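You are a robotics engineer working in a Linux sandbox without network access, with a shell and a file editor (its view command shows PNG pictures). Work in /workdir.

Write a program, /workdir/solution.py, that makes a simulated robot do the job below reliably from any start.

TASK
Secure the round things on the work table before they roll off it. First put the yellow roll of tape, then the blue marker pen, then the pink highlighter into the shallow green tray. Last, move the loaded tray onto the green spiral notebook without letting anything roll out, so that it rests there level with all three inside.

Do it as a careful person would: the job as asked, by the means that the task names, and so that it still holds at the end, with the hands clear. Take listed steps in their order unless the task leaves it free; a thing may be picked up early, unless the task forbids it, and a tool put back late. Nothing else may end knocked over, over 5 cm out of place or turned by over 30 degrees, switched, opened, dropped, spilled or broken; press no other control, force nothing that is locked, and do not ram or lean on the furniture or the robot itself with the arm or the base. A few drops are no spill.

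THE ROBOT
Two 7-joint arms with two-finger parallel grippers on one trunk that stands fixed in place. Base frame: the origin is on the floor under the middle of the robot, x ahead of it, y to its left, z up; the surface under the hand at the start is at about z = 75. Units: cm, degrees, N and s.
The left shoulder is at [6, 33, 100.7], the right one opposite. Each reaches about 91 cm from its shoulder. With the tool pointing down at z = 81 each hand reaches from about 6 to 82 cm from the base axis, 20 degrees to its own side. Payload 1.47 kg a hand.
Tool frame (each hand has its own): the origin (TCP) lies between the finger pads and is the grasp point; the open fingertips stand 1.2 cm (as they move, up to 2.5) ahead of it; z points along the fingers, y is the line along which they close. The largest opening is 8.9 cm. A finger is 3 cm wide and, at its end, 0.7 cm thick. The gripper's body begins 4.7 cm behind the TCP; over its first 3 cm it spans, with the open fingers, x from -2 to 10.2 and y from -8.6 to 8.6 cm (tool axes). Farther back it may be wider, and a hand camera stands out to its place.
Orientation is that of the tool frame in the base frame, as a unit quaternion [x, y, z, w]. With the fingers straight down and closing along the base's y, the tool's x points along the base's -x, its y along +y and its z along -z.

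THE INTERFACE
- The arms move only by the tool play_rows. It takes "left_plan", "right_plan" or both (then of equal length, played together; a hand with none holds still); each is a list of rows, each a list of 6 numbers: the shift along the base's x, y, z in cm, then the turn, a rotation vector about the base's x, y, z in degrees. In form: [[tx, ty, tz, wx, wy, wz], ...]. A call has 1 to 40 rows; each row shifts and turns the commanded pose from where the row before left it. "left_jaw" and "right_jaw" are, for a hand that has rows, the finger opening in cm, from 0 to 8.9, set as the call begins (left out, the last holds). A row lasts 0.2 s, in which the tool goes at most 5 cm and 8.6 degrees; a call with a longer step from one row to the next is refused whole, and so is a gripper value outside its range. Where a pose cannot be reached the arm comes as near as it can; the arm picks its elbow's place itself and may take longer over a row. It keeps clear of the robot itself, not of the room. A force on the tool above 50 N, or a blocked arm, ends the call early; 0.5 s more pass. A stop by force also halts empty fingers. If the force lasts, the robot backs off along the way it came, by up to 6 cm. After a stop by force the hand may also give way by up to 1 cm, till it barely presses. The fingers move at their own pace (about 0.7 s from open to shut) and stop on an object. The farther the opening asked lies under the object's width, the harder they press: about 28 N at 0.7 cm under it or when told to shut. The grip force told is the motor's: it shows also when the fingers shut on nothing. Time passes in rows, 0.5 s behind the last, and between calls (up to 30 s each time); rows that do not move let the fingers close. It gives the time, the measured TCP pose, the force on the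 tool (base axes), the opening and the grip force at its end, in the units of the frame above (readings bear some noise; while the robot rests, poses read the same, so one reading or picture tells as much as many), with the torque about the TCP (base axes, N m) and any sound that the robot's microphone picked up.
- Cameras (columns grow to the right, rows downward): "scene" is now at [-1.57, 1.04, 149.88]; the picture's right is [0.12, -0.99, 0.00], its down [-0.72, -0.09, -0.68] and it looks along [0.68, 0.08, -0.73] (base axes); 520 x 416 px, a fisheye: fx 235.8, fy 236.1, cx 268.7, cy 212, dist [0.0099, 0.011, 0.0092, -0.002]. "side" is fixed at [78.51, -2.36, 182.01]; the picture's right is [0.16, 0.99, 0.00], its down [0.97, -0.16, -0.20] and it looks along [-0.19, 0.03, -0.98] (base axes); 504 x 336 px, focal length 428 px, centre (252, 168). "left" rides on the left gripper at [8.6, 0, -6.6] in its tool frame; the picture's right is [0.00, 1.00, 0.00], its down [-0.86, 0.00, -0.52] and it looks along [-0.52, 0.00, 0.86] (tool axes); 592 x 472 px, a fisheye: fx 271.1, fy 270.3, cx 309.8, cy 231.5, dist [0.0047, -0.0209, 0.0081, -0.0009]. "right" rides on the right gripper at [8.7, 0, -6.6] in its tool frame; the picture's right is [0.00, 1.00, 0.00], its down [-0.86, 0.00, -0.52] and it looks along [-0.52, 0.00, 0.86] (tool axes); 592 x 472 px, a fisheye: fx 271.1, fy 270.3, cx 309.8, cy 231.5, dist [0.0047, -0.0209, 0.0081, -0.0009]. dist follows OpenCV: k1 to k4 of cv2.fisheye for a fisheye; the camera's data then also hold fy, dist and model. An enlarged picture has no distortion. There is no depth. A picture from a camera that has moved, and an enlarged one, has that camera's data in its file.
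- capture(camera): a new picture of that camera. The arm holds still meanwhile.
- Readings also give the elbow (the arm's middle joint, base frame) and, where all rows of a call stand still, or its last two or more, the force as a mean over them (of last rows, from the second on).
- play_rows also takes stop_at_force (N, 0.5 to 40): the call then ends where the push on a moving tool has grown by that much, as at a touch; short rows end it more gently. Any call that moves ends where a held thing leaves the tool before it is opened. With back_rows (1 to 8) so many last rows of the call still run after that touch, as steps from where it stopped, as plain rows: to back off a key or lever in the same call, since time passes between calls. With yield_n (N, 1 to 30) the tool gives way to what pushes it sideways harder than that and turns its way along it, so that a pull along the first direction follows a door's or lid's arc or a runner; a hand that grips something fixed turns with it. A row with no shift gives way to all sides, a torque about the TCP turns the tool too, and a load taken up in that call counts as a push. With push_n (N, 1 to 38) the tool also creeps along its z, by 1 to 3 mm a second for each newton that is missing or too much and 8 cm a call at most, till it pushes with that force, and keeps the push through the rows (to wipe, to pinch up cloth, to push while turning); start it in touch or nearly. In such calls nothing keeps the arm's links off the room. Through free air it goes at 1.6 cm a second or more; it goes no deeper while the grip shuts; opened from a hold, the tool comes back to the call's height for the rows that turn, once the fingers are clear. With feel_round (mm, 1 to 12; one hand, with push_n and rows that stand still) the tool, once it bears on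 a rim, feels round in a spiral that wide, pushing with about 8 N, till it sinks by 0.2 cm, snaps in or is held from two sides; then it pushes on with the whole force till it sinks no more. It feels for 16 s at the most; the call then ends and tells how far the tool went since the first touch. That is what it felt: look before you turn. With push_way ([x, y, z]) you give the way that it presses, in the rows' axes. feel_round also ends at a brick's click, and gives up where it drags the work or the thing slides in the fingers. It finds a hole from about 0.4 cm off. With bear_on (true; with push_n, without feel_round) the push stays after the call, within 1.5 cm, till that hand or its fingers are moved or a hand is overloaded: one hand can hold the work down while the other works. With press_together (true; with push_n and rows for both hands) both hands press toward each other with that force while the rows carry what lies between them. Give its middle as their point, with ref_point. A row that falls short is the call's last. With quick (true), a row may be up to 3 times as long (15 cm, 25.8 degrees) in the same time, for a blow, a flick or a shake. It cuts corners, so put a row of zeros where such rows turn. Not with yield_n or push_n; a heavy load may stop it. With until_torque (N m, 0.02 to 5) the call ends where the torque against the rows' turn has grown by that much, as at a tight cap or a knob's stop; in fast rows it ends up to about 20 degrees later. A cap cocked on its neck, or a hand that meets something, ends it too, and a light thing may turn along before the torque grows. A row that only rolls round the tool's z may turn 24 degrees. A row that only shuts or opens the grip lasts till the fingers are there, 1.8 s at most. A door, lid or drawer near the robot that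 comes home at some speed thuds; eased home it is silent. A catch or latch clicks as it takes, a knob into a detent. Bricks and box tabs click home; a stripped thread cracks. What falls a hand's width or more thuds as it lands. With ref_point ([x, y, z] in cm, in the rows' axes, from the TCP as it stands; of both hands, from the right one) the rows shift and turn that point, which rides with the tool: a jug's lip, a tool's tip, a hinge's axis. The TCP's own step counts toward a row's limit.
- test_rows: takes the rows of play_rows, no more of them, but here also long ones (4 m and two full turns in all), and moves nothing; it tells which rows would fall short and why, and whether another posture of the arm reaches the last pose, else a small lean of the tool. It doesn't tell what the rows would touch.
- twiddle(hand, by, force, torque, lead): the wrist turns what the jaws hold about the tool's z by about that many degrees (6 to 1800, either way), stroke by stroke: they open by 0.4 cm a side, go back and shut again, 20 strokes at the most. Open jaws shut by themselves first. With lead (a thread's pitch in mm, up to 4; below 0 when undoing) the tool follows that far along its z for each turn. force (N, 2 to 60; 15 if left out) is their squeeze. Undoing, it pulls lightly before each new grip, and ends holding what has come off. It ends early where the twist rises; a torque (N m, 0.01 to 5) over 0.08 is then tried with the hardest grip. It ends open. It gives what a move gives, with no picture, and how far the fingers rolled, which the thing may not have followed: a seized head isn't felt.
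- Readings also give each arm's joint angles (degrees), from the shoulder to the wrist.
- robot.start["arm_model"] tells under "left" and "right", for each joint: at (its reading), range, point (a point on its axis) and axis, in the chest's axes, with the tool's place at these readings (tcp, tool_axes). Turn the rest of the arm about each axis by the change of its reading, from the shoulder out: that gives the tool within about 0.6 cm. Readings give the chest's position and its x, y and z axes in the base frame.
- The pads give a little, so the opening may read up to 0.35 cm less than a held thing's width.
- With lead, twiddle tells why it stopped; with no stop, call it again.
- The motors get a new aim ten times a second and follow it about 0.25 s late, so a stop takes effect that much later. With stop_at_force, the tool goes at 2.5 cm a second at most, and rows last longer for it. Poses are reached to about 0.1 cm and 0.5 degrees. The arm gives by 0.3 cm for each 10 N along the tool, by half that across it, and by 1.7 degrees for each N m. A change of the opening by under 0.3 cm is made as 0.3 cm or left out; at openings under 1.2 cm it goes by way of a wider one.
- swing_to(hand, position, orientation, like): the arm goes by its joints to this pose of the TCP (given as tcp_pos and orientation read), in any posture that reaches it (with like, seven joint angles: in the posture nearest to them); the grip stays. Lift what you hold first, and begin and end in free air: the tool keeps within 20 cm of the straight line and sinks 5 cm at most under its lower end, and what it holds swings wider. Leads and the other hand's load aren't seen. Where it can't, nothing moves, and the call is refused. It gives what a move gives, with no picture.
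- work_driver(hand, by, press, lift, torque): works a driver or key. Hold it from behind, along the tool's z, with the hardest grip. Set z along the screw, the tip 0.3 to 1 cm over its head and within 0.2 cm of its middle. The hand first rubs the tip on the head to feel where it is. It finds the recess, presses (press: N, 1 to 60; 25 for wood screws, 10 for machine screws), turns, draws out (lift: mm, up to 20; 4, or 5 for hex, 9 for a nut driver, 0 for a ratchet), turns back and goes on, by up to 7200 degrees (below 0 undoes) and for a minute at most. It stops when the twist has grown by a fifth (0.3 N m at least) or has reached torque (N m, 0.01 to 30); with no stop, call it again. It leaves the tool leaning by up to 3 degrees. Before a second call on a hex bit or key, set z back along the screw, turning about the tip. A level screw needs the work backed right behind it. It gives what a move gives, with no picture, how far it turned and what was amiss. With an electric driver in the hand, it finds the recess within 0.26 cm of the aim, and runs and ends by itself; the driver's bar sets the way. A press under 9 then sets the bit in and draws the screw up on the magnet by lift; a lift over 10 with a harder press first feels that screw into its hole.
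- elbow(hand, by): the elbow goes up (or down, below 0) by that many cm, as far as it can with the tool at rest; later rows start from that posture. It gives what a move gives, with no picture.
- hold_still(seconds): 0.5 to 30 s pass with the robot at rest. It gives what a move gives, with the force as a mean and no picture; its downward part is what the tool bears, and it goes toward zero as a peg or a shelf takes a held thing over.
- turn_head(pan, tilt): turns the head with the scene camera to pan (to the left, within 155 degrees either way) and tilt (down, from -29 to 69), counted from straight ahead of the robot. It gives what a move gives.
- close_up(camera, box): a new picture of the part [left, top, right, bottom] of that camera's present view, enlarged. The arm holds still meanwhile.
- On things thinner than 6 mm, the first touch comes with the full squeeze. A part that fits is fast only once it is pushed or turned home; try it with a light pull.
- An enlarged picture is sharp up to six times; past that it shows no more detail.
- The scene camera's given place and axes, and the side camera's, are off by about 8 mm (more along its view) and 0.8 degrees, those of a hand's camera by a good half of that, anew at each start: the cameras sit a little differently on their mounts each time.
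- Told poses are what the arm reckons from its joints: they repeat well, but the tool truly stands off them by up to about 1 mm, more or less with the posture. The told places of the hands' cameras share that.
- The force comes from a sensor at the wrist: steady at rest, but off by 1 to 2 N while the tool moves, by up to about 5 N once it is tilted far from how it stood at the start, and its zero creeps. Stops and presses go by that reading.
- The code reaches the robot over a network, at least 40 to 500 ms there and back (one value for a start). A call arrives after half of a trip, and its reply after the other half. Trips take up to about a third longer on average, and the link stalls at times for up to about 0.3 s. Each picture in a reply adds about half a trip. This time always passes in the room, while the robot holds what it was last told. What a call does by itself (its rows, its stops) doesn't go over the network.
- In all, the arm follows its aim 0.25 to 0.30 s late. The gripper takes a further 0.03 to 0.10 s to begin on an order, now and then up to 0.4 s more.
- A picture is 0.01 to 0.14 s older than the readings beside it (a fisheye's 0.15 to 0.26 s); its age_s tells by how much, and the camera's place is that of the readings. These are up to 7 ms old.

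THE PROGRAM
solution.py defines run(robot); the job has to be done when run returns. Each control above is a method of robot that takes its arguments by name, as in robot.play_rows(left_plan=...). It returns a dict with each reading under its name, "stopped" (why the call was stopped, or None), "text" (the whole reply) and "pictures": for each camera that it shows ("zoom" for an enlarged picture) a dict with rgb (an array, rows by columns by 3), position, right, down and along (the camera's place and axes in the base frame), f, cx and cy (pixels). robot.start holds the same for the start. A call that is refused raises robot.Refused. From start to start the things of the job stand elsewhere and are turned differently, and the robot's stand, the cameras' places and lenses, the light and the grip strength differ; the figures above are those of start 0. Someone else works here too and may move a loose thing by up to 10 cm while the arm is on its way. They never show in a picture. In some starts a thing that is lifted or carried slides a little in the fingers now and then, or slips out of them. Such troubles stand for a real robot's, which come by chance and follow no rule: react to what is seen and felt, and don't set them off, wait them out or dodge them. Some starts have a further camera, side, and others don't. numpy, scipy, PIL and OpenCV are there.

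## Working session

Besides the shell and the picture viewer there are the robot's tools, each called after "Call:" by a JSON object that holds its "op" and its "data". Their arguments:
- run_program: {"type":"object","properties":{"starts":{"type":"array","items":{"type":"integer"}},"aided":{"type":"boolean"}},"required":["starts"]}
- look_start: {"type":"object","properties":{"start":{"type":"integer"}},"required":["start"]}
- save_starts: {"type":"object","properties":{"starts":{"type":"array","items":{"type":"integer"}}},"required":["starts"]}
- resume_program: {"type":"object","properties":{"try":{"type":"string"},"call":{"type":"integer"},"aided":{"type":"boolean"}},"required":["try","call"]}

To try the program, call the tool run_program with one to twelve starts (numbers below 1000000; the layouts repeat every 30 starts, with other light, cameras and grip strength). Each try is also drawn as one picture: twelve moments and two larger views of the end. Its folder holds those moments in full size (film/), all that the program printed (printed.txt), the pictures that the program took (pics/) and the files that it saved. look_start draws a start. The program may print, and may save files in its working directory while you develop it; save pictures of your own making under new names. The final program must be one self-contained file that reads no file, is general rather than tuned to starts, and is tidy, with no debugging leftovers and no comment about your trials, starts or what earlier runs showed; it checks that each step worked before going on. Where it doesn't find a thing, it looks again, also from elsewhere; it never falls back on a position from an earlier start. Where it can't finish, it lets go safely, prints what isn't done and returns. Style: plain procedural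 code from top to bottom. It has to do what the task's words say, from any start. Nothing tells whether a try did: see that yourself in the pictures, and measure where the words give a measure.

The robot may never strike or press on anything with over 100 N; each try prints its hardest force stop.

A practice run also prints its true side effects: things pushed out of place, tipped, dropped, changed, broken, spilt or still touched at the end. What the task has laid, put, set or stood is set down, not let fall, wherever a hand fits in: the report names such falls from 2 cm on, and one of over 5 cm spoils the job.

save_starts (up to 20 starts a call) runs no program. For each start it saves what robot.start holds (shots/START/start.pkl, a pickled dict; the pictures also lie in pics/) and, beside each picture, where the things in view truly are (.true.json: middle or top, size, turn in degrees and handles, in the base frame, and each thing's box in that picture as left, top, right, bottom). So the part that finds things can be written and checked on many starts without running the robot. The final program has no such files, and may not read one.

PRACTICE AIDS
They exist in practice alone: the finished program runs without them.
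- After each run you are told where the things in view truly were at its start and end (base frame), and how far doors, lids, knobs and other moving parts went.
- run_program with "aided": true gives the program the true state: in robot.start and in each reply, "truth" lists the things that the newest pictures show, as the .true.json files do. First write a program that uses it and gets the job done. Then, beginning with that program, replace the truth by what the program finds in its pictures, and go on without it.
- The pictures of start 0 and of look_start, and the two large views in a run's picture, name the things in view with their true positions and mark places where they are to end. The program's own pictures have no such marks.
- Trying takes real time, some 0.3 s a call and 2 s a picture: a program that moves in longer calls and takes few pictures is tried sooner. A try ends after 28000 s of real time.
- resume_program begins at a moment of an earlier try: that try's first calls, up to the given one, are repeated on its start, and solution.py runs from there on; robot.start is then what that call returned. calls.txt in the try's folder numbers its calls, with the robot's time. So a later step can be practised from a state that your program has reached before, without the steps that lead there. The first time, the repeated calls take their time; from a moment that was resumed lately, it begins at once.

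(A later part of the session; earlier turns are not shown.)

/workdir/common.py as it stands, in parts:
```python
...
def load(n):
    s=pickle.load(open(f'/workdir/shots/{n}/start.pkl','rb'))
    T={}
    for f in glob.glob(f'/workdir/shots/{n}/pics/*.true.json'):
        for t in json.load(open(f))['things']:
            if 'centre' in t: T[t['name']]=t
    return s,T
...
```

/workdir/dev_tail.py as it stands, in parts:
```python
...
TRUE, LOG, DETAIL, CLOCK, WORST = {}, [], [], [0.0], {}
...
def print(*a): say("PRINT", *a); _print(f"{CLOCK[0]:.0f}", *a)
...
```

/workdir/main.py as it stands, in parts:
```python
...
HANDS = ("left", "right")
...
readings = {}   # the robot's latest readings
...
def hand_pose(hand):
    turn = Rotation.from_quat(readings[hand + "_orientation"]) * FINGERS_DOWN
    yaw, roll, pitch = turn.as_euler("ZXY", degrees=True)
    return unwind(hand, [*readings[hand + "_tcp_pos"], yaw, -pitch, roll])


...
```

```bash
cd /workdir && sed -n 420,760p main.py
```

```text
    return error if contrast.max() > 0.3 else np.zeros(3)


def calibrate(robot, hand):
    """Measure a hand camera's place, what white looks like in it, and the colour of the table."""
    pictures = []
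    for lean in (27, 0):
        move(robot, hand, outlook(hand) + [0, 0, 0, 0, lean, 0], jaw=WIDE_OPEN)
        pictures.append(note(robot.capture(camera=hand))["pictures"][hand])
    rgb = smoothed(pictures[-1])
    housing = np.r_[rgb[-17:, 170:220], rgb[-17:, 400:450]].reshape(-1, 3)
    white = tint(np.median(housing[housing.sum(1) >= np.median(housing.sum(1))], 0))
    patch = with_last(grid(np.arange(47, 70), np.arange(-22, 23) + 8 * SIDE[hand]), TABLE)
    seen = sample(tint(rgb), pictures[-1], patch) - white
    wood = np.median(seen[apart(seen, np.array(COLOURS["wood"])).argsort()[:len(seen) * 3 // 5]], 0)
    cameras[hand] = {"error": mount_error(hand, pictures), "white": white, "wood": wood}


def make_view(hand, picture):
    """A picture with its camera's true place and a colour label for every pixel."""
    camera, rgb = cameras[hand], smoothed(picture)
    view = dict(picture, position=picture["position"] + from_tool(hand, camera["error"]) - readings[hand + "_tcp_pos"])
    tints = tint(rgb) - camera["white"]
    shaded_wood = 0.65 * camera["wood"]
    palette = np.array([*dict(COLOURS, wood=camera["wood"]).values(), shaded_wood], np.float32)
    nearest = np.linalg.norm(tints[:, :, None] - palette, axis=-1).argmin(-1)
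    labels = np.minimum(nearest + LABEL["dark"] + 1, LABEL["wood"]).astype(np.uint8)
    light = rgb.max(2) / np.median(rgb[100:280, 130:490].max(2))
    labels[(light < 0.15) | ((light < 0.33) & (np.linalg.norm(tints, axis=2) < 0.1))] = LABEL["dark"]
    rows, columns = np.indices(labels.shape)
    labels[(np.hypot(columns - view["cx"], rows - view["cy"]) > 290) | (rows > len(labels) - 65)] = LABEL["unseen"]
    opening = readings[hand + "_gripper_width"]
    for side, part in itertools.product((-1, 1), (((-0.1, 0.9), (1.7, 1.6), (4, 1.8)), ((3.5, 2.4), (6.5, 5.5)))):
        corners = [(x, side * (opening / 2 + out), tip_ahead(opening) - back)
                   for back, thickness in part for x in (-1.6, 1.6) for out in (0, thickness)]
        hull = cv2.convexHull(project(view, from_tool(hand, np.array(corners))).round().astype(np.int32))
        cv2.fillConvexPoly(labels, hull, LABEL["unseen"])
    view["labels"] = labels
    return view


def look(robot, hand):
    return make_view(hand, note(robot.capture(camera=hand))["pictures"][hand])


def labels_at(view, points, height):
    return sample(view["labels"], view, with_last(points, height))


def on_white_part(name, points, pose):
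    along = to_local(points, pose)[..., 0]
    return np.any([(along > first) & (along < last) for first, last in WHITE_PARTS[name]], 0)


def votes(name, labels, points, pose):
    """For each label: above 0 if it speaks for the thing, below 0 if against, 0 if it may be hiding it."""
    table = np.full(len(LABEL), -1.0)
    hiding = ["white"] if name in ITEMS else ["yellow", "pink", "blue", "white", "mint"]
    table[[LABEL[colour] for colour in ["unseen", "dark", *hiding]]] = 0
    table[LABEL[PAINT[name]]] = 1
    weights = table[labels]
    if name in WHITE_PARTS:
        pale = on_white_part(name, points, pose)
        weights = np.where(labels == LABEL["white"], np.where(pale, 0.2, -0.2), weights)
        if name == "marker":
            weights[labels == LABEL["sky"]] = 0.2
            weights[pale & np.isin(labels, [LABEL["blue"], LABEL["dark"]])] = -0.5
        else:
            weights[labels == LABEL["dark"]] = -0.2
    return weights


def search(name, view, centre, reach):
    """The pose near a centre at which a thing's pattern fits a view best, roughly."""
    step, shape = 0.4, SHAPE[name]
    band = max(1.0, 0.35 * shape[1])
    size = np.hypot(*shape[:2]) + band + 0.8
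    cells, pattern = square(centre, reach + size, step), square(np.zeros(2), size, step)
    labels = labels_at(view, cells, TABLE + 0.5 + SLICES[name][0][0])
    best_score, best = -np.inf, None
    for yaw in np.arange(0, SYMMETRY[name], 7.5):
        turned = np.array([0, 0, yaw])
        edge = distance(pattern, turned, shape)
        inner, outer = (edge < 0) & (edge > -band), (edge > 0.4) & (edge < band + 0.4)
        parts = [(PAINT[name], inner)]
        if name == "marker":
            barrel = on_white_part(name, pattern, turned)
            parts = [("blue", inner & ~barrel), ("white", inner & barrel)]
        score = np.prod([np.maximum(cv2.filter2D((labels == LABEL[colour]).astype(np.float32), -1,
                                                 part / part.sum() - 0.8 * outer / outer.sum(),
                                                 borderType=cv2.BORDER_CONSTANT), 0) for colour, part in parts], 0)
        score[np.abs(cells - centre[:2]).max(-1) > reach] = -1
        if score.max() > best_score:
            best_score, best = score.max(), np.r_[cells.reshape(-1, 2)[score.argmax()], yaw]
    return best


def outside(name, rays, pose):
    """How far each sight line passes outside a thing's silhouette."""
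    return (distance(rays, pose, SHAPE[name]) + np.array(SLICES[name])[:, 1:]).min(0)


def sight_lines(name, view, pose, step, band):
    """The sight lines near a thing's silhouette, as the points where they cut its slices, and their votes."""
    eye, slices = view["position"], level(name, pose) + np.array(SLICES[name])[:, 0]
    cells = grid(*[np.arange(-half - 3.5, half + 3.5, step) for half in SHAPE[name][:2]])
    cells = to_base(cells, pose + [0, 0, 3])
    rays = eye[:2] + ((eye[2] - slices) / (eye[2] - slices[0]))[:, None, None] * (cells - eye[:2])
    near = np.abs(outside(name, rays, pose)) < band
    return rays[:, near], votes(name, labels_at(view, cells[near], slices[0]), cells[near], pose)


def fit(name, view, pose):
    """Refine a pose on the thing's silhouette."""
    scale = np.array([1, 1, 0 if name == "tape" else 57.3 / SHAPE[name][0]])
    for blur in (0.35, 0.2, 0.12):
        rays, weights = sight_lines(name, view, pose, blur, 0.5 + 3 * blur)

        def misfit(change):
            edge = outside(name, rays, pose + scale * change)
            return np.mean(weights * np.tanh(edge / blur)) + 0.004 * change @ change

        simplex = np.r_[np.zeros((1, 3)), 2 * blur * np.eye(3)]
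        pose = pose + scale * minimize(misfit, np.zeros(3), method="Nelder-Mead",
                                       options={"initial_simplex": simplex, "xatol": 0.02, "fatol": 1e-4}).x
    return pose


def support(name, view, pose, slack):
    """The shares of a thing's outline that a view confirms and that it contradicts."""
    rays, weights = sight_lines(name, view, pose, 0.15, slack + 0.65)
    edge = outside(name, rays, pose)
    inner, outer = weights[edge < -slack], weights[edge > slack]
    right = min(np.mean(inner > 0), np.mean(outer < 0))
    if name in WHITE_PARTS and np.mean(inner == 1) < 0.08:
        right = 0
    # The bed beside the table has the tray's colour, so that colour outside its outline proves nothing.
    return right, max(np.mean(inner < 0), 0 if name == "tray" else np.mean(outer == 1))


def locate(name, views, centre, reach):
    """Look for a thing where it was and round a centre, and record its pose; tells whether it was found."""
    finds = []
    for view in views:
        guesses = [(search(name, view, centre, reach), 0.0)] + ([(world[name], 0.15)] if name in world else [])
        for guess, trust in guesses:
            pose = fit(name, view, guess)
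            right, wrong = support(name, view, pose, SLACK[name])
            covered = name in ("cloth", "notebook") and "tray" in world and apart(pose, world["tray"]) < 16
            if right - wrong > (0.12 if covered else 0.35 - trust) and wrong < 0.4 * right:
                finds.append((right - wrong + trust - 0.005 * apart(pose, view["position"]), pose))
    if finds:
        pose = max(finds, key=lambda find: find[0])[1]
        if name in world:
            pose[2] = world[name][2] + wrap(pose[2] - world[name][2], SYMMETRY[name])
        set_pose(name, pose)
    return bool(finds)


def track(name, view):
    """Find a thing again near where it was; tells how far its ends have moved."""
    before = world[name]
    if not locate(name, [view], before, 14):
        raise Trouble(f"the {name} is not where it was")
    return apart(world[name], before) + SHAPE[name][0] * np.radians(abs(world[name][2] - before[2]))


def survey(robot):
    """Find all the things from high above, going on to other outlooks while one is missing."""
    missing, views = ["notebook", "tray", *ITEMS], []
    for number in range(len(OUTLOOKS)):
        for hand in sorted(HANDS, key=lambda hand: SIDE[hand] * hand_pose(hand)[1]):
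            travel(robot, hand, outlook(hand, number))
        views += [look(robot, hand) for hand in HANDS]
        missing = [name for name in missing if not locate(name, views[-2:], np.array([60, 0]), 62)]
        if "notebook" in missing and "tray" not in missing and "notebook" in world and on_notebook():
            missing.remove("notebook")
        if not missing:
            locate("cloth", views, world["tray"], 25)
            return views
    raise Trouble("cannot see the " + " or the ".join(missing))


def look_over(robot, hand, name):
    """Bring a camera over a thing, follow it if it has moved, and give the view."""
    park(robot, OTHER[hand])
    height = 21 if name in ITEMS else 27
    for _ in range(3):
        yaw = bearing(hand, world[name])
        for tilt in (10, 20, 30, 40):
            pose = np.array([0, 0, 0, yaw, tilt, 0], float)
            eye = to_base(np.array([-height * np.tan(np.radians(tilt - 13)), 0]), np.r_[world[name][:2], yaw])
            pose[:3] = np.r_[eye, TABLE + height] - orientation(pose).apply(CAMERA)
            if stretch(hand, pose) < 62:
                break
        travel(robot, hand, within_reach(hand, pose))
        view = look(robot, hand)
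        if track(name, view) < 4:
            break
    return view


def inspect_tray(robot):
    """Measure the tray, what is in it, and what it stands on."""
    loaded = [name for name in ITEMS if gap(name, world[name], "tray") < 0]
    hand = min(HANDS, key=lambda hand: apart(world["tray"], shoulder(hand))
               + 0.5 * apart(world["tray"], hand_pose(hand)))
    view = look_over(robot, hand, "tray")
    for name in loaded:
        track(name, view)
    if gap("tray", world["tray"], "notebook") < 3:
        locate("notebook", [view], world["tray"], 20)
    if "cloth" not in world:
        locate("cloth", [view], world["tray"], 20)


def obstacles(views, centre, reach, step, ignored):
    """The points round a centre where there is something other than bare table or the ignored things."""
    cells = square(centre, reach, step).reshape(-1, 2)
    labels = np.array([labels_at(view, cells, TABLE + 1) for view in views])
    bare = np.isin(labels, [LABEL["wood"], LABEL["mint"]]).any(0) | (labels == LABEL["unseen"]).all(0)
    for name in ("cloth", *ignored):
        if name in world:
            edge = distance(cells, world[name], SHAPE[name])
            bare |= (edge < 0.6) & ((edge > -0.6) | (name != "tray"))
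    if "tray" not in ignored:
        edge = distance(cells, world["tray"], SHAPE["tray"])
        bare &= (edge > 0) | (edge < -TRAY_WALL)
    return cells[~bare]


# ---------------------------------------------------------------- taking and putting down

def crowding(name, spots, opening, points):
    """How badly fingers that come down at each spot would run into these points, or into the tray's wall."""
    local = np.abs(to_local(points, spots[:, None]))
    room = distance(local, np.array([0, opening / 2 + 0.35, 0]), (1.5, 0.35, 0))
    cost = 0.15 * np.maximum(0.5 - room, 0).sum(1)
    for bump in bumps:
        cost += 2 * ((apart(spots, bump) < 1.2) & (np.abs(wrap(spots[:, 2] - bump[2], 180)) < 15))
    if name in ITEMS:
        edge = distance(to_base(finger_outline(opening), spots[:, None]), world["tray"], SHAPE["tray"])
        at_wall = (edge.min(1) < 0.1) & (edge.max(1) > -TRAY_WALL - 0.1)
        on_rim = np.abs(distance(spots, world["tray"], SHAPE["tray"]) + TRAY_WALL / 2) < 0.4
        cost[at_wall] += np.where(on_rim, 2, np.inf)[at_wall]  # beside the wall, they would clamp it with the item
    return cost


def grip_width(name):
    return TRAY_WALL if name == "tray" else 2 * SHAPE[name][1]


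def grip_pose(name, grip, tilt):
    """The hand's pose for a grip that is given in the thing's own frame."""
    floor = level(name, world[name]) + (TRAY_FLOOR if name == "tray" else 0)
    return tool_poses(compose(world[name], grip), floor + TIP_GAP, tilt, 0, grip_width(name))


def grip_options(name, points=np.empty((0, 2))):
    """All the grips on a thing, each with its best opening and its cost among these obstacle points."""
    if name == "tape":
        along, yaw = grid([-1.2, 0, 1.2], np.arange(0, 360, 10)).T
        grips = np.c_[along * np.cos(np.radians(yaw)), along * np.sin(np.radians(yaw)), yaw]
    else:
        sides = [0] if name in ITEMS else np.array([-1, 1]) * (SHAPE["tray"][1] - TRAY_WALL / 2)
        reach = 4 if name in ITEMS else 7
        grips = grid(np.arange(-reach, reach + 1), sides, [0, 180])
        along = grips[:, 0]
    spares = np.array([1.8, 1.2, 0.8] if name in ITEMS else [1.4, 1.0, 0.7])
    costs = np.array([crowding(name, compose(world[name], grips), grip_width(name) + spare, points)
                      + 0.6 * (1.8 - spare) for spare in spares])
    return grips, grip_width(name) + spares[costs.argmin(0)], costs.min(0) + 0.1 * np.abs(along) + 0.03 * along ** 2


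def take(robot, hand, name, grip, tilt, opening):
    """Take a last look from just above, feel down to what the thing lies on, grip it and lift it."""
    width = grip_width(name)
    move(robot, hand, grip_pose(name, grip, tilt) + CARRY * UP, jaw=opening)
    may_lean = level(name, world[name]) > TABLE  # which would mislead so close a look
    if not may_lean and track(name, look(robot, hand)) > 2:
        raise Trouble(f"the {name} has moved")
    pose = grip_pose(name, grip, tilt)
    move(robot, hand, pose + 3.2 * UP)
    back_off = TIP_GAP + (tip_ahead(width) - tip_ahead(opening)) * np.cos(np.radians(tilt))
    if lower(robot, hand, pose[2] - back_off) > (1.3 if may_lean else 0.9):
        bumps.append(tip_spot(hand))
        raise Trouble(f"the fingers met something above the {name}")
    move(robot, hand, hand_pose(hand) + back_off * UP)
    reached = set_jaw(robot, hand, max(width - 0.9, 0))
    if not max(width - 0.55, 0.2) < reached < width + 0.5:
        set_jaw(robot, hand, opening)
        raise Trouble(f"the fingers did not close on the {name}")
    home = hand_pose(hand)
    held.update(drop=home[2] - level(name, world[name]), hand=hand, name=name, home=home,
                least_width=max(width - 0.65, 0.2), offset=relative(world[name], tip_spot(hand)))
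    move(robot, hand, home + (CARRY if name in ITEMS else 3.3) * UP, step=1.2 if name in ITEMS else 0.8)


def release(robot):
    hand, name = held["hand"], held["name"]
    set_pose(name, compose(tip_spot(hand), held["offset"]))
    held.clear()
    set_jaw(robot, hand, grip_width(name) + 0.9)
    rise(robot, hand)


def set_down(robot, pose):
    """Lower what is held to a pose by touch, and let go of it there."""
    hand, name = held["hand"], held["name"]
    early = lower(robot, hand, pose[2])
    if early > 1.4 and name in ITEMS:
        raise Trouble(f"the {name} came down on top of something")
    if early < -1:
        raise Trouble(f"the {name} found nothing to rest on")
    release(robot)


def let_go(robot):
    """After a mishap: put what is still held back where it came from, and lift both hands."""
    if held and not slipped():
        hand, home = held["hand"], held["home"]
        try:
            move(robot, hand, hand_pose(hand) + (home[2] + 3.3 - hand_pose(hand)[2]) * UP, step=1)
            move(robot, hand, home + 3.3 * UP, step=1.6, turn=4)
        except (Trouble, robot.Refused) as trouble:
            print(f"Setting down the {held['name']} on the spot: {trouble}.")
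        if not slipped():
            lower(robot, hand, home[2])
    if held:
        fallen.add(held["name"])
        release(robot)
    for hand in HANDS:
        rise(robot, hand)


# ---------------------------------------------------------------- an item into the tray

def slots():
    """The mirror image of the packing that suits what is in the tray, else the one handiest for the tape."""
    packings = [{name: compose(world["tray"], np.array(slot) * [a, b, a * b]) for name, slot in SLOTS.items()}
                for a, b in itertools.product((-1, 1), (-1, 1))]
```

```bash
cd /workdir && sed -n 760,1094p main.py; cat dev_tail.py
```

```text
                for a, b in itertools.product((-1, 1), (-1, 1))]
    loaded = [name for name in ITEMS if stowed(name) and name != held.get("name")]
    return min(packings, key=lambda packing: 0.01 * apart(packing["tape"], shoulder("left"))
               + sum(apart(packing[name], world[name]) for name in loaded))


def tray_places(name, offset):
    """Spots for the fingertips that put an item held at this offset into the tray, with their costs."""
    turns = np.arange(-90, 90, 15 if name == "tape" else 5)
    poses = compose(world["tray"], grid(np.arange(-6.3, 6.4, 0.3), np.arange(-5.1, 5.2, 0.3), turns))
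    poses = poses[distance(to_base(outline(name), poses[:, None]), world["tray"], TRAY_INSIDE).max(1) < -0.1]
    poses = np.r_[poses, poses + [0, 0, 180]]
    spots = compose(poses, relative(np.zeros(3), offset))
    body = to_base(outline(name), poses[:, None])
    points = np.concatenate([body, to_base(finger_outline(grip_width(name) + 0.3), spots[:, None])], 1)
    room, room_later, packing = -distance(points, world["tray"], TRAY_INSIDE).max(1), 1.0, slots()
    for other in ITEMS:
        if other != name and in_tray(other):
            room = np.minimum(room, distance(points, world[other], SHAPE[other]).min(1))
        elif other != name:
            room_later = np.minimum(room_later, distance(body, packing[other], SHAPE[other]).min(1))
    astray = apart(poses, packing[name]) + (name != "tape") * np.abs(wrap(poses[:, 2] - packing[name][2], 180)) / 10
    costs = np.where(room > 0, 3 * np.maximum(0.7 - room, 0) + 0.5 * (1 - room_later) + 0.15 * astray, np.inf)
    best = costs.argsort()[:3000]
    return spots[best], costs[best]


def table_places(name, offset, hand, views):
    """Spots on the bare table, handy for the other hand, for an item that this one cannot take to the tray."""
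    points = obstacles(views, np.array([55, 0]), 40, 1.0, [name])
    centres = grid(np.arange(40, 72, 2), np.arange(-30, 31, 2))
    room = np.minimum(apart(centres[:, None], points).min(1), distance(centres, world["tray"], SHAPE["tray"]))
    costs = 2 * np.maximum(SHAPE[name][0] + 3 - room, 0) + 0.05 * apart(centres, shoulder(OTHER[hand]))
    poses = np.concatenate([with_last(centres, yaw) for yaw in (0, 180)])
    return compose(poses, relative(np.zeros(3), offset)), np.tile(costs, 2)


def placings(hand, name, places, floor, tilt):
    """The best hand pose for each lean of the wrist and each way round, as (cost, pose), cheapest first."""
    spots, costs = places
    options = []
    for roll in (0,) if name == "tape" else (0, -10, 10, -20, 20):
        poses = unwind(hand, tool_poses(spots, floor + TIP_GAP, tilt, roll, grip_width(name)))
        total = costs + strain(hand, poses)
        if held:
            total += 0.02 * apart(poses, hand_pose(hand)) + np.abs(poses[:, 3:] - hand_pose(hand)[3:]) @ [1e-3, 0, 3e-3]
        same_way = np.abs(wrap(poses[:, 3] - poses[total.argmin(), 3])) < 90
        for half in (same_way, ~same_way):
            if np.isfinite(total[half]).any():
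                options.append((total[half].min(), poses[half][total[half].argmin()]))
    return sorted(options, key=lambda option: option[0])


def item_plans(name, hands, points, places, floor):
    """Ways to take an item and put it at one of the places: (cost, hand, grip, tilt, opening, pose to put it)."""
    grips, openings, costs = grip_options(name, points)
    plans = []
    for hand, tilt in itertools.product(hands, (0, 10, 20, 30, 40)):
        total = costs + strain(hand, grip_pose(name, grips, tilt))
        options = placings(hand, name, places, floor, tilt) if np.isfinite(total.min()) else []
        for i, (cost, pose) in itertools.product(total.argsort()[:3], options[:2]):
            if np.isfinite(total[i]):
                plans.append((total[i] + cost, hand, grips[i], tilt, openings[i], pose))
    return sorted(plans, key=lambda plan: plan[0])


def take_item(robot, hand, name, places, floor):
    view = look_over(robot, hand, name)
    points = obstacles([view], world[name], 8, 0.25, [name])
    for _, _, grip, tilt, opening, place in item_plans(name, [hand], points, places, floor)[:20]:
        pick = grip_pose(name, grip, tilt)
        if reachable(robot, hand, [pick + CARRY * UP, pick, pick + CARRY * UP, place + CARRY * UP, place]):
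            take(robot, hand, name, grip, tilt, opening)
            return tilt
    raise Trouble(f"the {hand} hand cannot reach the {name}")


def carry_item(robot, places, floor, tilt):
    """Carry the held item to just above the best of the places; gives the pose that puts it down."""
    hand, name = held["hand"], held["name"]
    for _, pose in placings(hand, name, places, floor, tilt):
        if reachable(robot, hand, [pose + 3.2 * UP, pose]):
            move(robot, hand, pose + 3.2 * UP, step=2.5, turn=6)
            return pose
    raise Trouble(f"there is no place within reach for the {name}")


def pass_item(robot, name):
    """Lay an item where the other hand can take it."""
    views, hand = survey(robot), nearest_hand(name)
    tilt = take_item(robot, hand, name, table_places(name, np.zeros(3), hand, views), TABLE)
    set_down(robot, carry_item(robot, table_places(name, held["offset"], hand, views), TABLE, tilt))


def put_item(robot, name):
    """Put an item into the tray, or first do what is needed for that."""
    fallen.discard(name)
    if not np.isfinite(grip_options(name)[2].min()):
        if gap(name, world[name], "tray") > -1:
            make_room(robot, name)
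        elif not stowed(name):
            raise Trouble(f"there is no room for the fingers round the {name}")
        return
    places, floor = tray_places(name, np.zeros(3)), level("tray", world["tray"]) + TRAY_FLOOR
    plans = item_plans(name, HANDS, np.empty((0, 2)), places, floor)
    if not plans:
        pass_item(robot, name)
        return
    hand = plans[0][1]
    tilt = take_item(robot, hand, name, places, floor)
    seen_from = None
    for _ in range(5):
        pose = carry_item(robot, tray_places(name, held["offset"]), floor, tilt)
        if seen_from is not None and np.abs(pose - seen_from) @ [1, 1, 0, 0.1, 0, 0.1] < 3:
            set_down(robot, pose)
            return
        view, seen_from = look(robot, hand), pose
        right, wrong = support("tray", view, world["tray"], 0.7)
        if wrong > 0.1 + 0.2 * right:
            raise Trouble("the tray has moved")
        found = fit(name, view, compose(tip_spot(hand), held["offset"]))
        right, wrong = support(name, view, found, SLACK[name])
        if right > 0.2 and wrong < 0.4 * right:
            held["offset"] = relative(found, tip_spot(hand))
    raise Trouble(f"the {name} does not settle over the tray")


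# ---------------------------------------------------------------- the tray onto the notebook

def tray_plans(hand, points, goals, goal_costs, floor):
    """Ways to take the tray to one of the goals: (cost, grip, tilt, opening, pose to take it, pose to put it)."""
    grips, openings, costs = grip_options("tray", points)
    plans = []
    for tilt in (-10, 0, 10, 20, 30, 40):
        picks = unwind(hand, grip_pose("tray", grips, tilt))
        taking = costs + strain(hand, picks)
        for i in np.flatnonzero(np.isfinite(taking)):
            poses = unwind(hand, tool_poses(compose(goals, grips[i]), floor + TRAY_FLOOR + TIP_GAP, tilt, 0, TRAY_WALL))
            total = taking[i] + goal_costs + strain(hand, poses) + 0.001 * np.abs(poses[:, 3] - picks[i, 3])
            if np.isfinite(total.min()):
                plans.append((total.min(), grips[i], tilt, openings[i], picks[i], poses[total.argmin()]))
    return sorted(plans, key=lambda plan: plan[0])


def take_tray(robot, hand, plans):
    """Lift the tray by the first plan that the arm can follow; gives the pose that puts it down."""
    for _, grip, tilt, opening, pick, place in plans[:40]:
        if reachable(robot, hand, [pick + CARRY * UP, pick, pick + 3.3 * UP, place + 3 * UP, place]):
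            take(robot, hand, "tray", grip, tilt, opening)
            return place
    raise Trouble(f"the {hand} hand cannot reach the tray")


def carry_tray(robot, pose, step):
    """Carry the tray with its middle on a straight line."""
    hand = held["hand"]
    centre = np.r_[compose(tip_spot(hand), held["offset"])[:2], hand_pose(hand)[2]]
    pivot = orientation(hand_pose(hand)).inv().apply(centre - hand_pose(hand)[:3])
    move(robot, hand, pose, step=step, turn=4, pivot=pivot)
    set_pose("tray", compose(tip_spot(hand), held["offset"]))


def notebook_goals():
    """Poses for the tray on the notebook, with costs that favour the square and central one."""
    local = grid([-1, 0, 1], [-1, 0, 1], np.arange(0, 360, 15))
    return compose(world["notebook"], local), 1.5 * apart(local, np.zeros(2)) + 0.1 * np.abs(wrap(local[:, 2], 180))


def move_tray(robot):
    floor = TABLE + NOTEBOOK_TOP
    if gap("tray", world["tray"], "notebook") > 0:
        look_over(robot, "right", "notebook")
    view = look_over(robot, "right", "tray")
    points = obstacles([view], world["tray"], 13, 0.25, ["tray"])
    place = take_tray(robot, "right", tray_plans("right", points, *notebook_goals(), floor))
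    for _ in range(3):
        carry_tray(robot, place + 2.2 * UP, 1.6)
        travel(robot, "left", np.array([56, world["notebook"][1] + 50, 112, 0, 20, -30]))
        measured = world["notebook"]
        locate("notebook", [look(robot, "left")], measured, 14)
        if apart(world["notebook"], measured) < 2.5:
            world["notebook"] = measured
            set_down(robot, place)
            return
        goals, costs = notebook_goals()
        spots = compose(goals, relative(np.zeros(3), held["offset"]))
        poses = unwind("right", tool_poses(spots, floor + TRAY_FLOOR + TIP_GAP, place[4], 0, TRAY_WALL))
        costs = costs + strain("right", poses) + 0.002 * np.abs(poses[:, 3] - place[3])
        if not np.isfinite(costs.min()):
            break
        place = poses[costs.argmin()]
        park(robot, "left")
    raise Trouble("the notebook has moved away")


def clear_goals(views, name, room):
    """Poses for the tray on the bare table that leave a thing this much room, with their costs."""
    lengths, angles = grid(np.arange(2, 26), np.arange(0, 360, 9)).T
    shifts = lengths[:, None] * np.c_[np.cos(np.radians(angles)), np.sin(np.radians(angles))]
    goals = world["tray"] + with_last(shifts, 0)
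    points = obstacles(views, world["tray"], 36, 1.0, ["tray"])
    points = points[distance(points, world["tray"], SHAPE["tray"]) > 2]
    crowded = np.maximum(1.5 - distance(points, goals[:, None], SHAPE["tray"]), 0).sum(1)
    clear = distance(to_base(outline(name), world[name]), goals[:, None], SHAPE["tray"]).min(1)
    return goals, 0.2 * crowded + 1.5 * np.maximum(room - clear, 0) + 0.1 * lengths


def make_room(robot, name):
    """Shift the tray a little, away from an item that lies too close to its wall to be gripped."""
    views, hand = survey(robot), nearest_hand("tray")
    points = obstacles([look_over(robot, hand, "tray")], world["tray"], 13, 0.25, ["tray"])
    place = take_tray(robot, hand, tray_plans(hand, points, *clear_goals(views, name, 2.5), TABLE))
    carry_tray(robot, place + 3 * UP, 0.8)
    set_down(robot, place)
    survey(robot)


def pin_options():
    """Poses in which the right hand's fingertips hold the cloth down, clear of the lifted tray, with their costs."""
    centres = to_base(grid(np.arange(-5, 6), np.arange(-5, 6)), world["cloth"])
    spots = np.concatenate([with_last(centres, bearing("right", centres) + twist) for twist in (-30, 0, 30)])
    fingers = to_base(finger_outline(PIN_OPENING), spots[:, None])
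    spots = spots[(distance(fingers, world["cloth"], SHAPE["cloth"]).max(1) < -1)
                  & (distance(fingers, world["tray"], SHAPE["tray"]).min(1) > 1.5)]
    if not len(spots):
        raise Trouble("too little of the cloth lies free to hold it down")
    poses = np.concatenate([tool_poses(spots, TABLE, tilt, 0, PIN_OPENING) for tilt in (0, 10, 20, 30, 40)])
    balls = hand_balls(poses)
    room = np.hypot(np.maximum(distance(balls, world["tray"], SHAPE["tray"]), 0),
                    np.maximum(balls[..., 2] - TABLE - TRAY_RIM - 3.3, 0)) - HAND_BALLS[:, 3]
    return poses, strain("right", poses) + 2 * np.maximum(1 - room.min(1), 0) + 0.15 * apart(poses, world["cloth"])


def closeness(pins, plan):
    """The cost of having the right hand at these poses while the left hand follows a plan for the tray."""
    pick, place = plan[-2:]
    room = np.min([room_between(pins, pose) for pose in (pick, pick + CARRY * UP, (pick + place) / 2 + 3 * UP)], 0)
    return 0.3 * np.maximum(9 - room, 0) + 2 * np.maximum(5 - room, 0)


def pin_cloth(robot, plans):
    """Hold the cloth down where that leaves the left hand room for one of its plans."""
    poses, costs = pin_options()
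    costs = costs + np.min([plan[0] + closeness(poses, plan) for plan in plans], 0)
    for i in costs.argsort()[:20]:
        if np.isfinite(costs[i]) and reachable(robot, "right", [poses[i] + CARRY * UP, poses[i]]):
            move(robot, "right", poses[i] + CARRY * UP, jaw=PIN_OPENING)
            if lower(robot, "right", poses[i, 2]) > 1:
                raise Trouble("the fingers met something above the cloth")
            play(robot, "right", np.zeros((6, 6)), push_n=16, push_way=[0, 0, -1], bear_on=True)
            return
    raise Trouble("the cloth is out of reach")


def free_tray(robot):
    """Draw the tray off the cloth, which would cling to it, while the cloth is held in its place."""
    views = survey(robot)
    view = look_over(robot, "right", "tray")
    if not on_cloth():
        return
    for name in ITEMS:
        track(name, view)
    goals, costs = clear_goals(views, "cloth", 7)
    costs += 0.3 * np.maximum(world["tray"][1] + 2 - goals[:, 1], 0)  # keeps the left arm out from under the right
    plans = tray_plans("left", obstacles([view], world["tray"], 13, 0.25, ["tray"]), goals, costs, TABLE)
    if not plans:
        raise Trouble("the left hand cannot reach the tray")
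    pin_cloth(robot, plans)
    plans.sort(key=lambda plan: plan[0] + closeness(hand_pose("right"), plan))
    move(robot, "left", np.r_[world["tray"][:2] + [-8, 18], TABLE + 18, 0, 0, 0])
    place = take_tray(robot, "left", plans)
    onward = np.r_[(place - held["home"])[:2] / apart(place, held["home"]), 0, 0, 0, 0]
    for extra in (0, 2, 4):
        carry_tray(robot, place + extra * onward + 3 * UP, 0.8)
        pull = note(robot.hold_still(seconds=0.5))["left_force"]
        if np.hypot(*pull[:2]) < 3:
            rise(robot, "right")
            carry_tray(robot, place + 3 * UP, 0.8)
            set_down(robot, place)
            return
    raise Trouble("the cloth does not come off the tray")


# ---------------------------------------------------------------- the job

def steps_left():
    if not all(name in world for name in ("tray", "notebook", *ITEMS)):
        return [*ITEMS, "tray"]
    return [name for name in ITEMS if name in fallen or not stowed(name)] + ([] if on_notebook() else ["tray"])


def run(robot):
    for record in (readings, cameras, world, held, bumps, fallen):
        record.clear()
    note(robot.start)
    lost, done, mishaps = True, False, 0
    for _ in range(30):
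        try:
            if len(cameras) < len(HANDS):
                for hand in HANDS:
                    swing(robot, hand, outlook(hand))
                for hand in HANDS:
                    calibrate(robot, hand)
            if lost:
                let_go(robot)
                survey(robot)
                lost = False
            inspect_tray(robot)
            steps = steps_left()
            done = not steps
            if done:
                break
            if steps[0] in ITEMS:
                put_item(robot, steps[0])
            elif on_cloth():
                free_tray(robot)
            else:
                move_tray(robot)
        except (Trouble, robot.Refused) as trouble:
            print(f"Looking again: {trouble}.")
            lost, mishaps = True, mishaps + 1
            if mishaps > 12:
                break
    try:
        let_go(robot)
        for hand in sorted(HANDS, key=lambda hand: SIDE[hand] * hand_pose(hand)[1]):
            park(robot, hand)
    except (Trouble, robot.Refused) as trouble:
        print(f"The hands are not parked: {trouble}.")
    if done:
        print("Done: the tray rests on the notebook with the tape, the marker and the highlighter in it.")
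    else:
        undone = [f"the {name} into the tray" if name in ITEMS else "the tray onto the notebook"
                  for name in steps_left()]
        print("Not done:", ", ".join(undone) or "the last check of the result")

# ================= development harness
import pickle, sys, time, traceback
np.set_printoptions(precision=2, suppress=True, linewidth=200)
NAMES = {"insulating tape": "tape", "marker pen": "marker", "highlighter": "highlighter", "small tray": "tray", "notebook": "notebook", "screen cloth": "cloth"}
TRUE, LOG, DETAIL, CLOCK, WORST = {}, [], [], [0.0], {}
def say(*a): DETAIL.append(f"{CLOCK[0]:.0f} " + " ".join(str(x) for x in a))
_note, _make_view, _locate, _run, _lower, _reach, _print = note, make_view, locate, run, lower, reachable, print
def print(*a): say("PRINT", *a); _print(f"{CLOCK[0]:.0f}", *a)
def note(r):
    CLOCK[0] = r.get("time_s", CLOCK[0])
    for t in r.get("truth") or []:
        if t["name"] in NAMES and "centre" in t: TRUE[NAMES[t["name"]]] = t
    if r.get("stopped") and "as was asked" not in r["stopped"]: say("STOPPED", r["stopped"][:100])
    return _note(r)
def make_view(hand, picture):
    v = _make_view(hand, picture); f = sys._getframe(2)
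    tag = f.f_code.co_name + " " + str(f.f_locals.get("name", ""))
    if f.f_code.co_name == "<listcomp>": tag = "survey"
    LOG.append(dict(tag=tag, hand=hand, t=CLOCK[0], pic=dict(picture, rgb=cv2.imencode(".png", picture["rgb"])[1]), readings=dict(readings), cameras=dict(cameras), world=dict(world), held=dict(held), truth=dict(TRUE)))
    say("view", len(LOG) - 1, tag, hand)
    return v
def locate(name, views, centre, reach):
    ok = _locate(name, views, centre, reach); t = TRUE.get(name); e = ""
    if ok and t and name != "cloth":
        e = world[name] - [*t["centre"][:2], t.get("yaw", 0) + 90 * (name == "notebook")]; e[2] = 0 if name == "tape" else wrap(e[2], 180)
        kind = "far" if len(views) > 1 or views[0]["position"][2] > 115 else "near"
        WORST[kind] = max(WORST.get(kind, (0,)), (round(float(np.hypot(*e[:2])), 2), name, len(LOG) - 1))
    say("  locate", name, ok, world.get(name), "err", e)
    return ok
_support = support
def support(name, view, pose, slack):
    r = _support(name, view, pose, slack)
    if sys._getframe(1).f_code.co_name != "locate": say("  support", name, pose, np.array(r))
    return r
def lower(robot, hand, z):
    e = _lower(robot, hand, z); say("  lower", hand, round(e, 2), hand_pose(hand), readings[hand + "_gripper_width"]); return e
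def reachable(robot, hand, poses):
    ok = _reach(robot, hand, poses)
    if not ok: say("  unreachable", hand, poses[1], poses[-1])
    return ok
for _n in ("put_item", "make_room", "pass_item", "free_tray", "move_tray", "take", "survey", "swing"):
    def _w(f, n):
        def g(robot, *a): say(n.upper(), *a); return f(robot, *a)
        return g
    globals()[_n] = _w(globals()[_n], _n)
def run(robot):
    try:
        _run(robot)
    finally:
        _print(WORST, {h: c["error"] for h, c in cameras.items()})
        pickle.dump(LOG, open("log.pkl", "wb")); open("detail.txt", "w").write("\n".join(DETAIL) + "\n")
```

View /workdir/runs/019_start136/film.png

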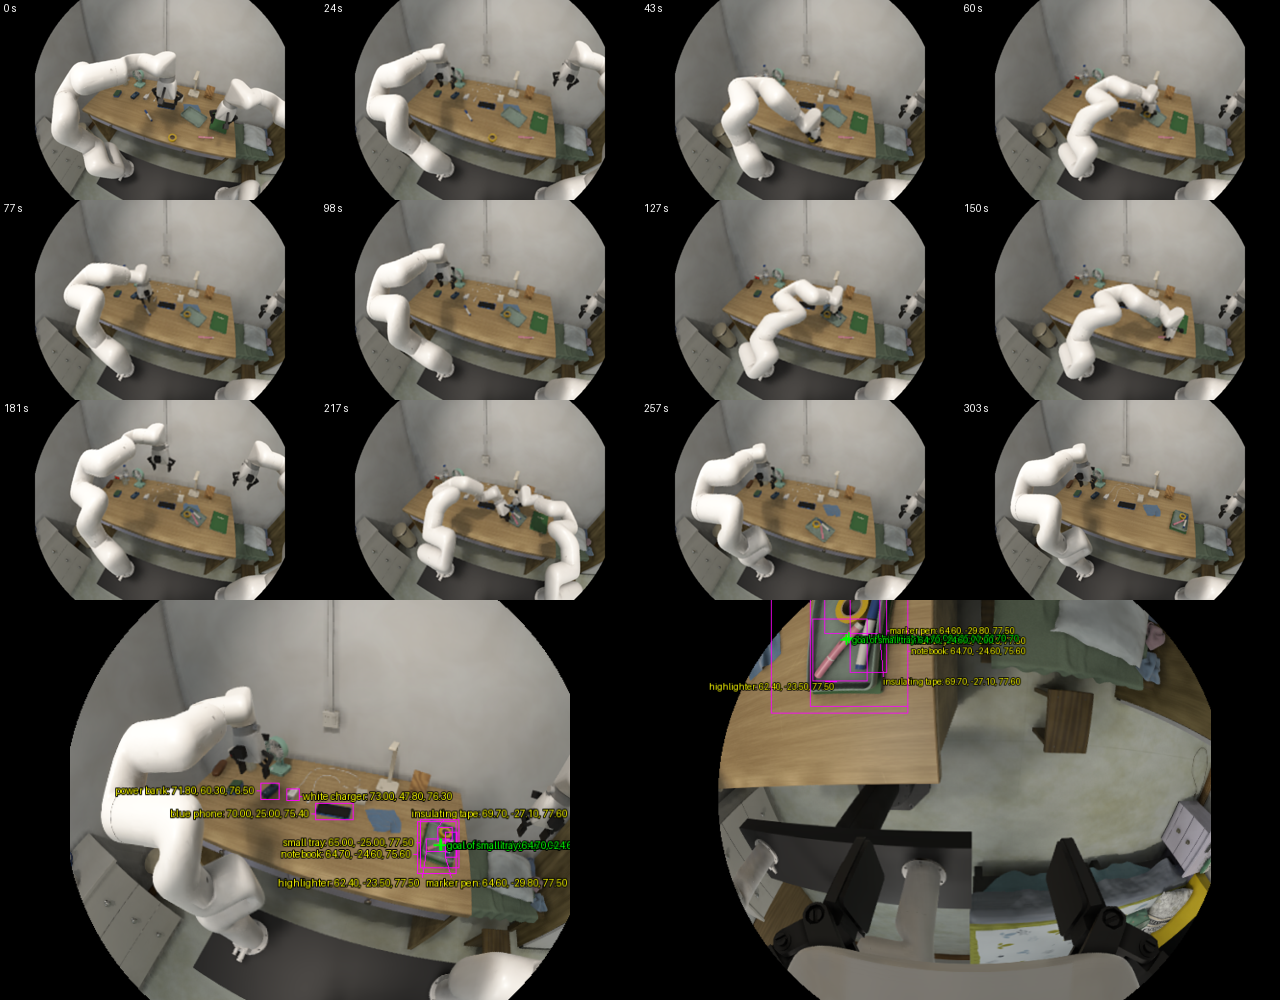

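```bash
cd /workdir && python3 -c "
import json,glob
for f in sorted(glob.glob('shots/16/pics/*.true.json'))+sorted(glob.glob('shots/16/*.true.json')):
    d=json.load(open(f)); print(f)
    for t in (d if isinstance(d,list) else d.get('things',d)):
        if 'lamp' in str(t) or 'fan' in str(t) or 'stand' in str(t): print('  ',t)
"; ls shots/16 shots/16/pics; ls runs/019_start136/pics | head -80; ls runs/019_start136/film
```

```text
shots/16/pics/000_left.true.json
shots/16/pics/000_right.true.json
shots/16/pics/000_scene.true.json
shots/16/pics/000_side.true.json
shots/16:
pics
start.pkl

shots/16/pics:
000_left.json
000_left.png
000_left.true.json
000_right.json
000_right.png
000_right.true.json
000_scene.json
000_scene.png
000_scene.true.json
000_side.json
000_side.png
000_side.true.json
000_left.json
000_left.png
000_right.json
000_right.png
000_scene.json
000_scene.png
000_side.json
000_side.png
005_left.json
005_left.png
007_left.json
007_left.png
010_right.json
010_right.png
012_right.json
012_right.png
013_left.json
013_left.png
014_right.json
014_right.png
018_right.json
018_right.png
022_left.json
022_left.png
026_left.json
026_left.png
036_left.json
036_left.png
047_left.json
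047_left.png
049_left.json
049_left.png
053_left.json
053_left.png
060_left.json
060_left.png
061_right.json
061_right.png
065_right.json
065_right.png
069_left.json
069_left.png
073_left.json
073_left.png
083_left.json
083_left.png
093_left.json
093_left.png
095_left.json
095_left.png
099_left.json
099_left.png
109_left.json
109_left.png
118_left.json
118_left.png
122_left.json
122_left.png
123_right.json
123_right.png
127_right.json
127_right.png
137_left.json
137_left.png
158_left.json
158_left.png
162_right.json
162_right.png
164_right.json
164_right.png
167_right.json
167_right.png
176_left.json
176_left.png
184_right.json
184_right.png
00_0s.png
01_24s.png
02_43s.png
03_60s.png
04_77s.png
05_98s.png
06_127s.png
07_150s.png
08_181s.png
09_217s.png
10_257s.png
11_303s.png
```

```bash
cd /workdir && cat shots/16/pics/000_scene.true.json | head -c 2500; echo; cat >> dev_tail.py <<'EOF'
_note2, TRACE = note, []
def note(r):
    out = _note2(r)
    lamp = [t for t in r.get("truth") or [] if "lamp" in t["name"]]
    TRACE.append(dict(t=CLOCK[0], poses={h: hand_pose(h) for h in HANDS}, joints={h: readings.get(h + "_joint angles") for h in HANDS}, lamp=lamp, force={h: readings[h + "_force"] for h in HANDS}))
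    return out
_run3 = run
def run(robot):
    try:
        _run3(robot)
    finally:
        pickle.dump(TRACE, open("trace.pkl", "wb"))
EOF
cat main.py dev_tail.py > solution.py
```

```text
{"time_s": 0.0, "things": [{"name": "insulating tape", "centre": [38.8, 10.6, 75.9], "size": [6.2, 6.2, 1.9], "yaw": 20.0, "tilt": 0, "foot_top_z": [75.0, 76.9], "box": [189, 177, 208, 195]}, {"name": "small tray", "top": [63.7, -1.5, 75.5], "size": [18.0, 12.0], "yaw": -117.0}, {"name": "marker pen", "centre": [53.2, 36.0, 75.9], "size": [13.5, 2.0, 1.8], "yaw": 50.0, "tilt": 0, "foot_top_z": [75.0, 76.8], "box": [121, 166, 147, 184]}, {"name": "highlighter", "centre": [46.2, -13.9, 75.8], "size": [12.2, 1.7, 1.7], "yaw": 101.0, "tilt": 0, "foot_top_z": [75.0, 76.7], "box": [243, 144, 275, 159]}, {"name": "small tray", "centre": [63.7, -1.5, 76.3], "size": [20.0, 14.0, 2.5], "yaw": -117.0, "tilt": 0, "foot_top_z": [75.0, 77.7], "box": [189, 109, 244, 145]}, {"name": "notebook", "centre": [64.7, -24.6, 75.6], "size": [15.5, 21.0, 1.3], "yaw": -99.0, "tilt": 0, "foot_top_z": [75.0, 76.3], "box": [249, 94, 294, 134]}, {"name": "blue phone", "centre": [70.0, 25.0, 75.4], "size": [7.6, 0.9, 16.2], "yaw": 4.0, "tilt": 90, "foot_top_z": [75.0, 75.9], "box": [138, 123, 176, 149]}, {"name": "screen cloth", "centre": [71.7, 1.2, 75.1], "corners": [[66.5, -7.4, 75.0], [80.4, -3.4, 75.1], [77.1, 10.7, 75.1], [63.6, 6.8, 75.0]], "top_z": 75.6, "own_corners": [[77.1, 10.7, 75.1], [63.6, 6.8, 75.0], [66.5, -7.4, 75.0], [80.4, -3.4, 75.1]], "lies_open": 1.0, "box": [185, 101, 228, 126]}, {"name": "gadget drawer", "centre": [53.7, -0.5, 62.3], "handles": [[35.8, -0.5, 64.5]], "moves": "slides", "axis": [-1.0, 0.0, 0.0], "now": 0.0, "shut_open": [0.0, 32.8], "box": [151, 169, 317, 224]}]}
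```

Call:
{"op": "run_program", "data": {"starts": [136,122], "aided": true}}

```text
start 136: the program ran to its end; ended at 271 s after 139 calls; force stops 0; side effects: none; picture: runs/020_start136/film.png
truly, at the start (base frame, cm): insulating tape middle [38.8, 10.6, 75.9], turned 20.0 degrees; small tray top [63.7, -1.5, 75.5], turned -117.0 degrees; marker pen middle [53.2, 36.0, 75.9], turned 50.0 degrees; highlighter middle [46.2, -13.9, 75.8], turned 101.0 degrees; small tray middle [63.7, -1.5, 76.3], turned -117.0 degrees; notebook middle [64.7, -24.6, 75.6], turned -99.0 degrees; screen cloth middle [71.7, 1.2, 75.1], its own corners [[77.1, 10.7, 75.1], [63.6, 6.8, 75.0], [66.5, -7.4, 75.0], [80.4, -3.4, 75.1]], 100% lying open; blue phone middle [70.0, 25.0, 75.4], turned 4.0 degrees; gadget drawer middle [53.7, -0.5, 62.3], slid to 0.0 (shut 0.0, open 32.8)
truly, at the end (base frame, cm): insulating tape middle [69.4, -26.6, 77.6], turned -92.0 degrees; small tray top [65.0, -24.9, 76.7], turned 171.0 degrees; marker pen middle [65.7, -29.8, 77.7], turned -18.0 degrees; highlighter middle [62.2, -23.7, 77.5], turned 130.0 degrees; small tray middle [65.0, -24.9, 77.5], turned 171.0 degrees; notebook middle [64.7, -24.6, 75.6], turned -99.0 degrees; white charger middle [73.0, 47.8, 76.3], turned -95.0 degrees; table phone plug middle [72.5, 38.5, 75.3], turned -87.0 degrees; power bank middle [71.8, 60.3, 76.5], turned -100.0 degrees; table wide usb plug middle [77.5, 47.4, 76.4], turned -95.0 degrees; blue phone middle [70.0, 25.0, 75.4], turned 4.0 degrees
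truly, parts that move: gadget drawer slides from 0 (shut) to 328 (open) mm: 0 at the start, 0 to 0 on the way, 0 at the end; lamp head turns from -20 (shut) to 50 (open) degrees: -0.4 at the start, -0.4 to -0.2 on the way, -0.2 at the end; lamp button slides from 0 (shut) to 2 (open) mm: -0 at the start, -0 to -0 on the way, -0 at the end; blue phone power key slides from 0 (shut) to 1 (open) mm: -0 at the start, -0 to -0 on the way, -0 at the end; power bank button slides from 0 (shut) to 1 (open) mm: -0 at the start, -0 to -0 on the way, -0 at the end; stationery drawer slides from 0 (shut) to 328 (open) mm: 0 at the start, 0 to 0 on the way, 0 at the end
271 Done: the tray rests on the notebook with the tape, the marker and the highlighter in it.
{'far': (0.85, 'notebook', 16), 'near': (0.51, 'highlighter', 24)} {'left': array([-0.42, -0.06,  0.27]), 'right': array([-0.21,  0.36,  0.12])}

start 122: the program ran to its end; ended at 335 s after 152 calls; force stops 0; side effects: none; picture: runs/020_start122/film.png
truly, at the start (base frame, cm): insulating tape middle [48.6, 39.9, 75.9], turned 61.0 degrees; small tray top [64.7, 4.0, 75.5], turned -166.0 degrees; marker pen middle [68.4, 42.0, 75.9], turned 99.0 degrees; highlighter middle [43.8, 12.9, 75.8], turned 122.0 degrees; small tray middle [64.7, 4.0, 76.3], turned -166.0 degrees; notebook middle [51.3, -17.9, 75.6], turned 94.0 degrees; gadget drawer middle [58.7, -0.5, 62.3], slid to 0.0 (shut 0.0, open 32.8); screen cloth middle [76.7, 1.2, 75.1], its own corners [[82.2, 10.7, 75.1], [68.6, 6.8, 75.0], [71.5, -7.4, 75.1], [85.4, -3.4, 75.1]], 100% lying open; blue phone middle [75.0, 25.0, 75.4], turned 4.0 degrees; table phone plug middle [77.5, 38.6, 75.3], turned -87.0 degrees; white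 charger middle [78.0, 47.8, 76.3], turned -95.0 degrees
truly, at the end (base frame, cm): insulating tape middle [45.1, -16.5, 77.6], turned 56.0 degrees; small tray top [51.4, -17.6, 76.7], turned -175.0 degrees; marker pen middle [51.4, -20.0, 77.5], turned -165.0 degrees; highlighter middle [54.9, -15.0, 77.5], turned -145.0 degrees; small tray middle [51.4, -17.6, 77.5], turned -175.0 degrees; notebook middle [51.3, -17.9, 75.6], turned 94.0 degrees; power bank button middle [74.1, 60.8, 78.0], slid to -0.0 (shut 0.0, open 0.1); white charger middle [78.0, 47.8, 76.3], turned -95.0 degrees; table phone plug middle [77.5, 38.6, 75.3], turned -87.0 degrees
truly, parts that move: gadget drawer slides from 0 (shut) to 328 (open) mm: 0 at the start, 0 to 0 on the way, 0 at the end; lamp head turns from -20 (shut) to 50 (open) degrees: -0.4 at the start, -0.4 to -0.4 on the way, -0.4 at the end; lamp button slides from 0 (shut) to 2 (open) mm: -0 at the start, -0 to -0 on the way, -0 at the end; power bank button slides from 0 (shut) to 1 (open) mm: -0 at the start, -0 to -0 on the way, -0 at the end; stationery drawer slides from 0 (shut) to 328 (open) mm: 0 at the start, 0 to 0 on the way, 0 at the end; blue phone power key slides from 0 (shut) to 1 (open) mm: -0 at the start, -0 to -0 on the way, -0 at the end; fan button slides from 0 (shut) to 2 (open) mm: -0 at the start, -0 to -0 on the way, -0 at the end
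39 Looking again: the tape has moved.
334 Done: the tray rests on the notebook with the tape, the marker and the highlighter in it.
{'far': (0.82, 'highlighter', 22), 'near': (0.53, 'highlighter', 18)} {'left': array([-0.06,  0.45,  0.39]), 'right': array([-0.09, -0.18,  0.87])}
```

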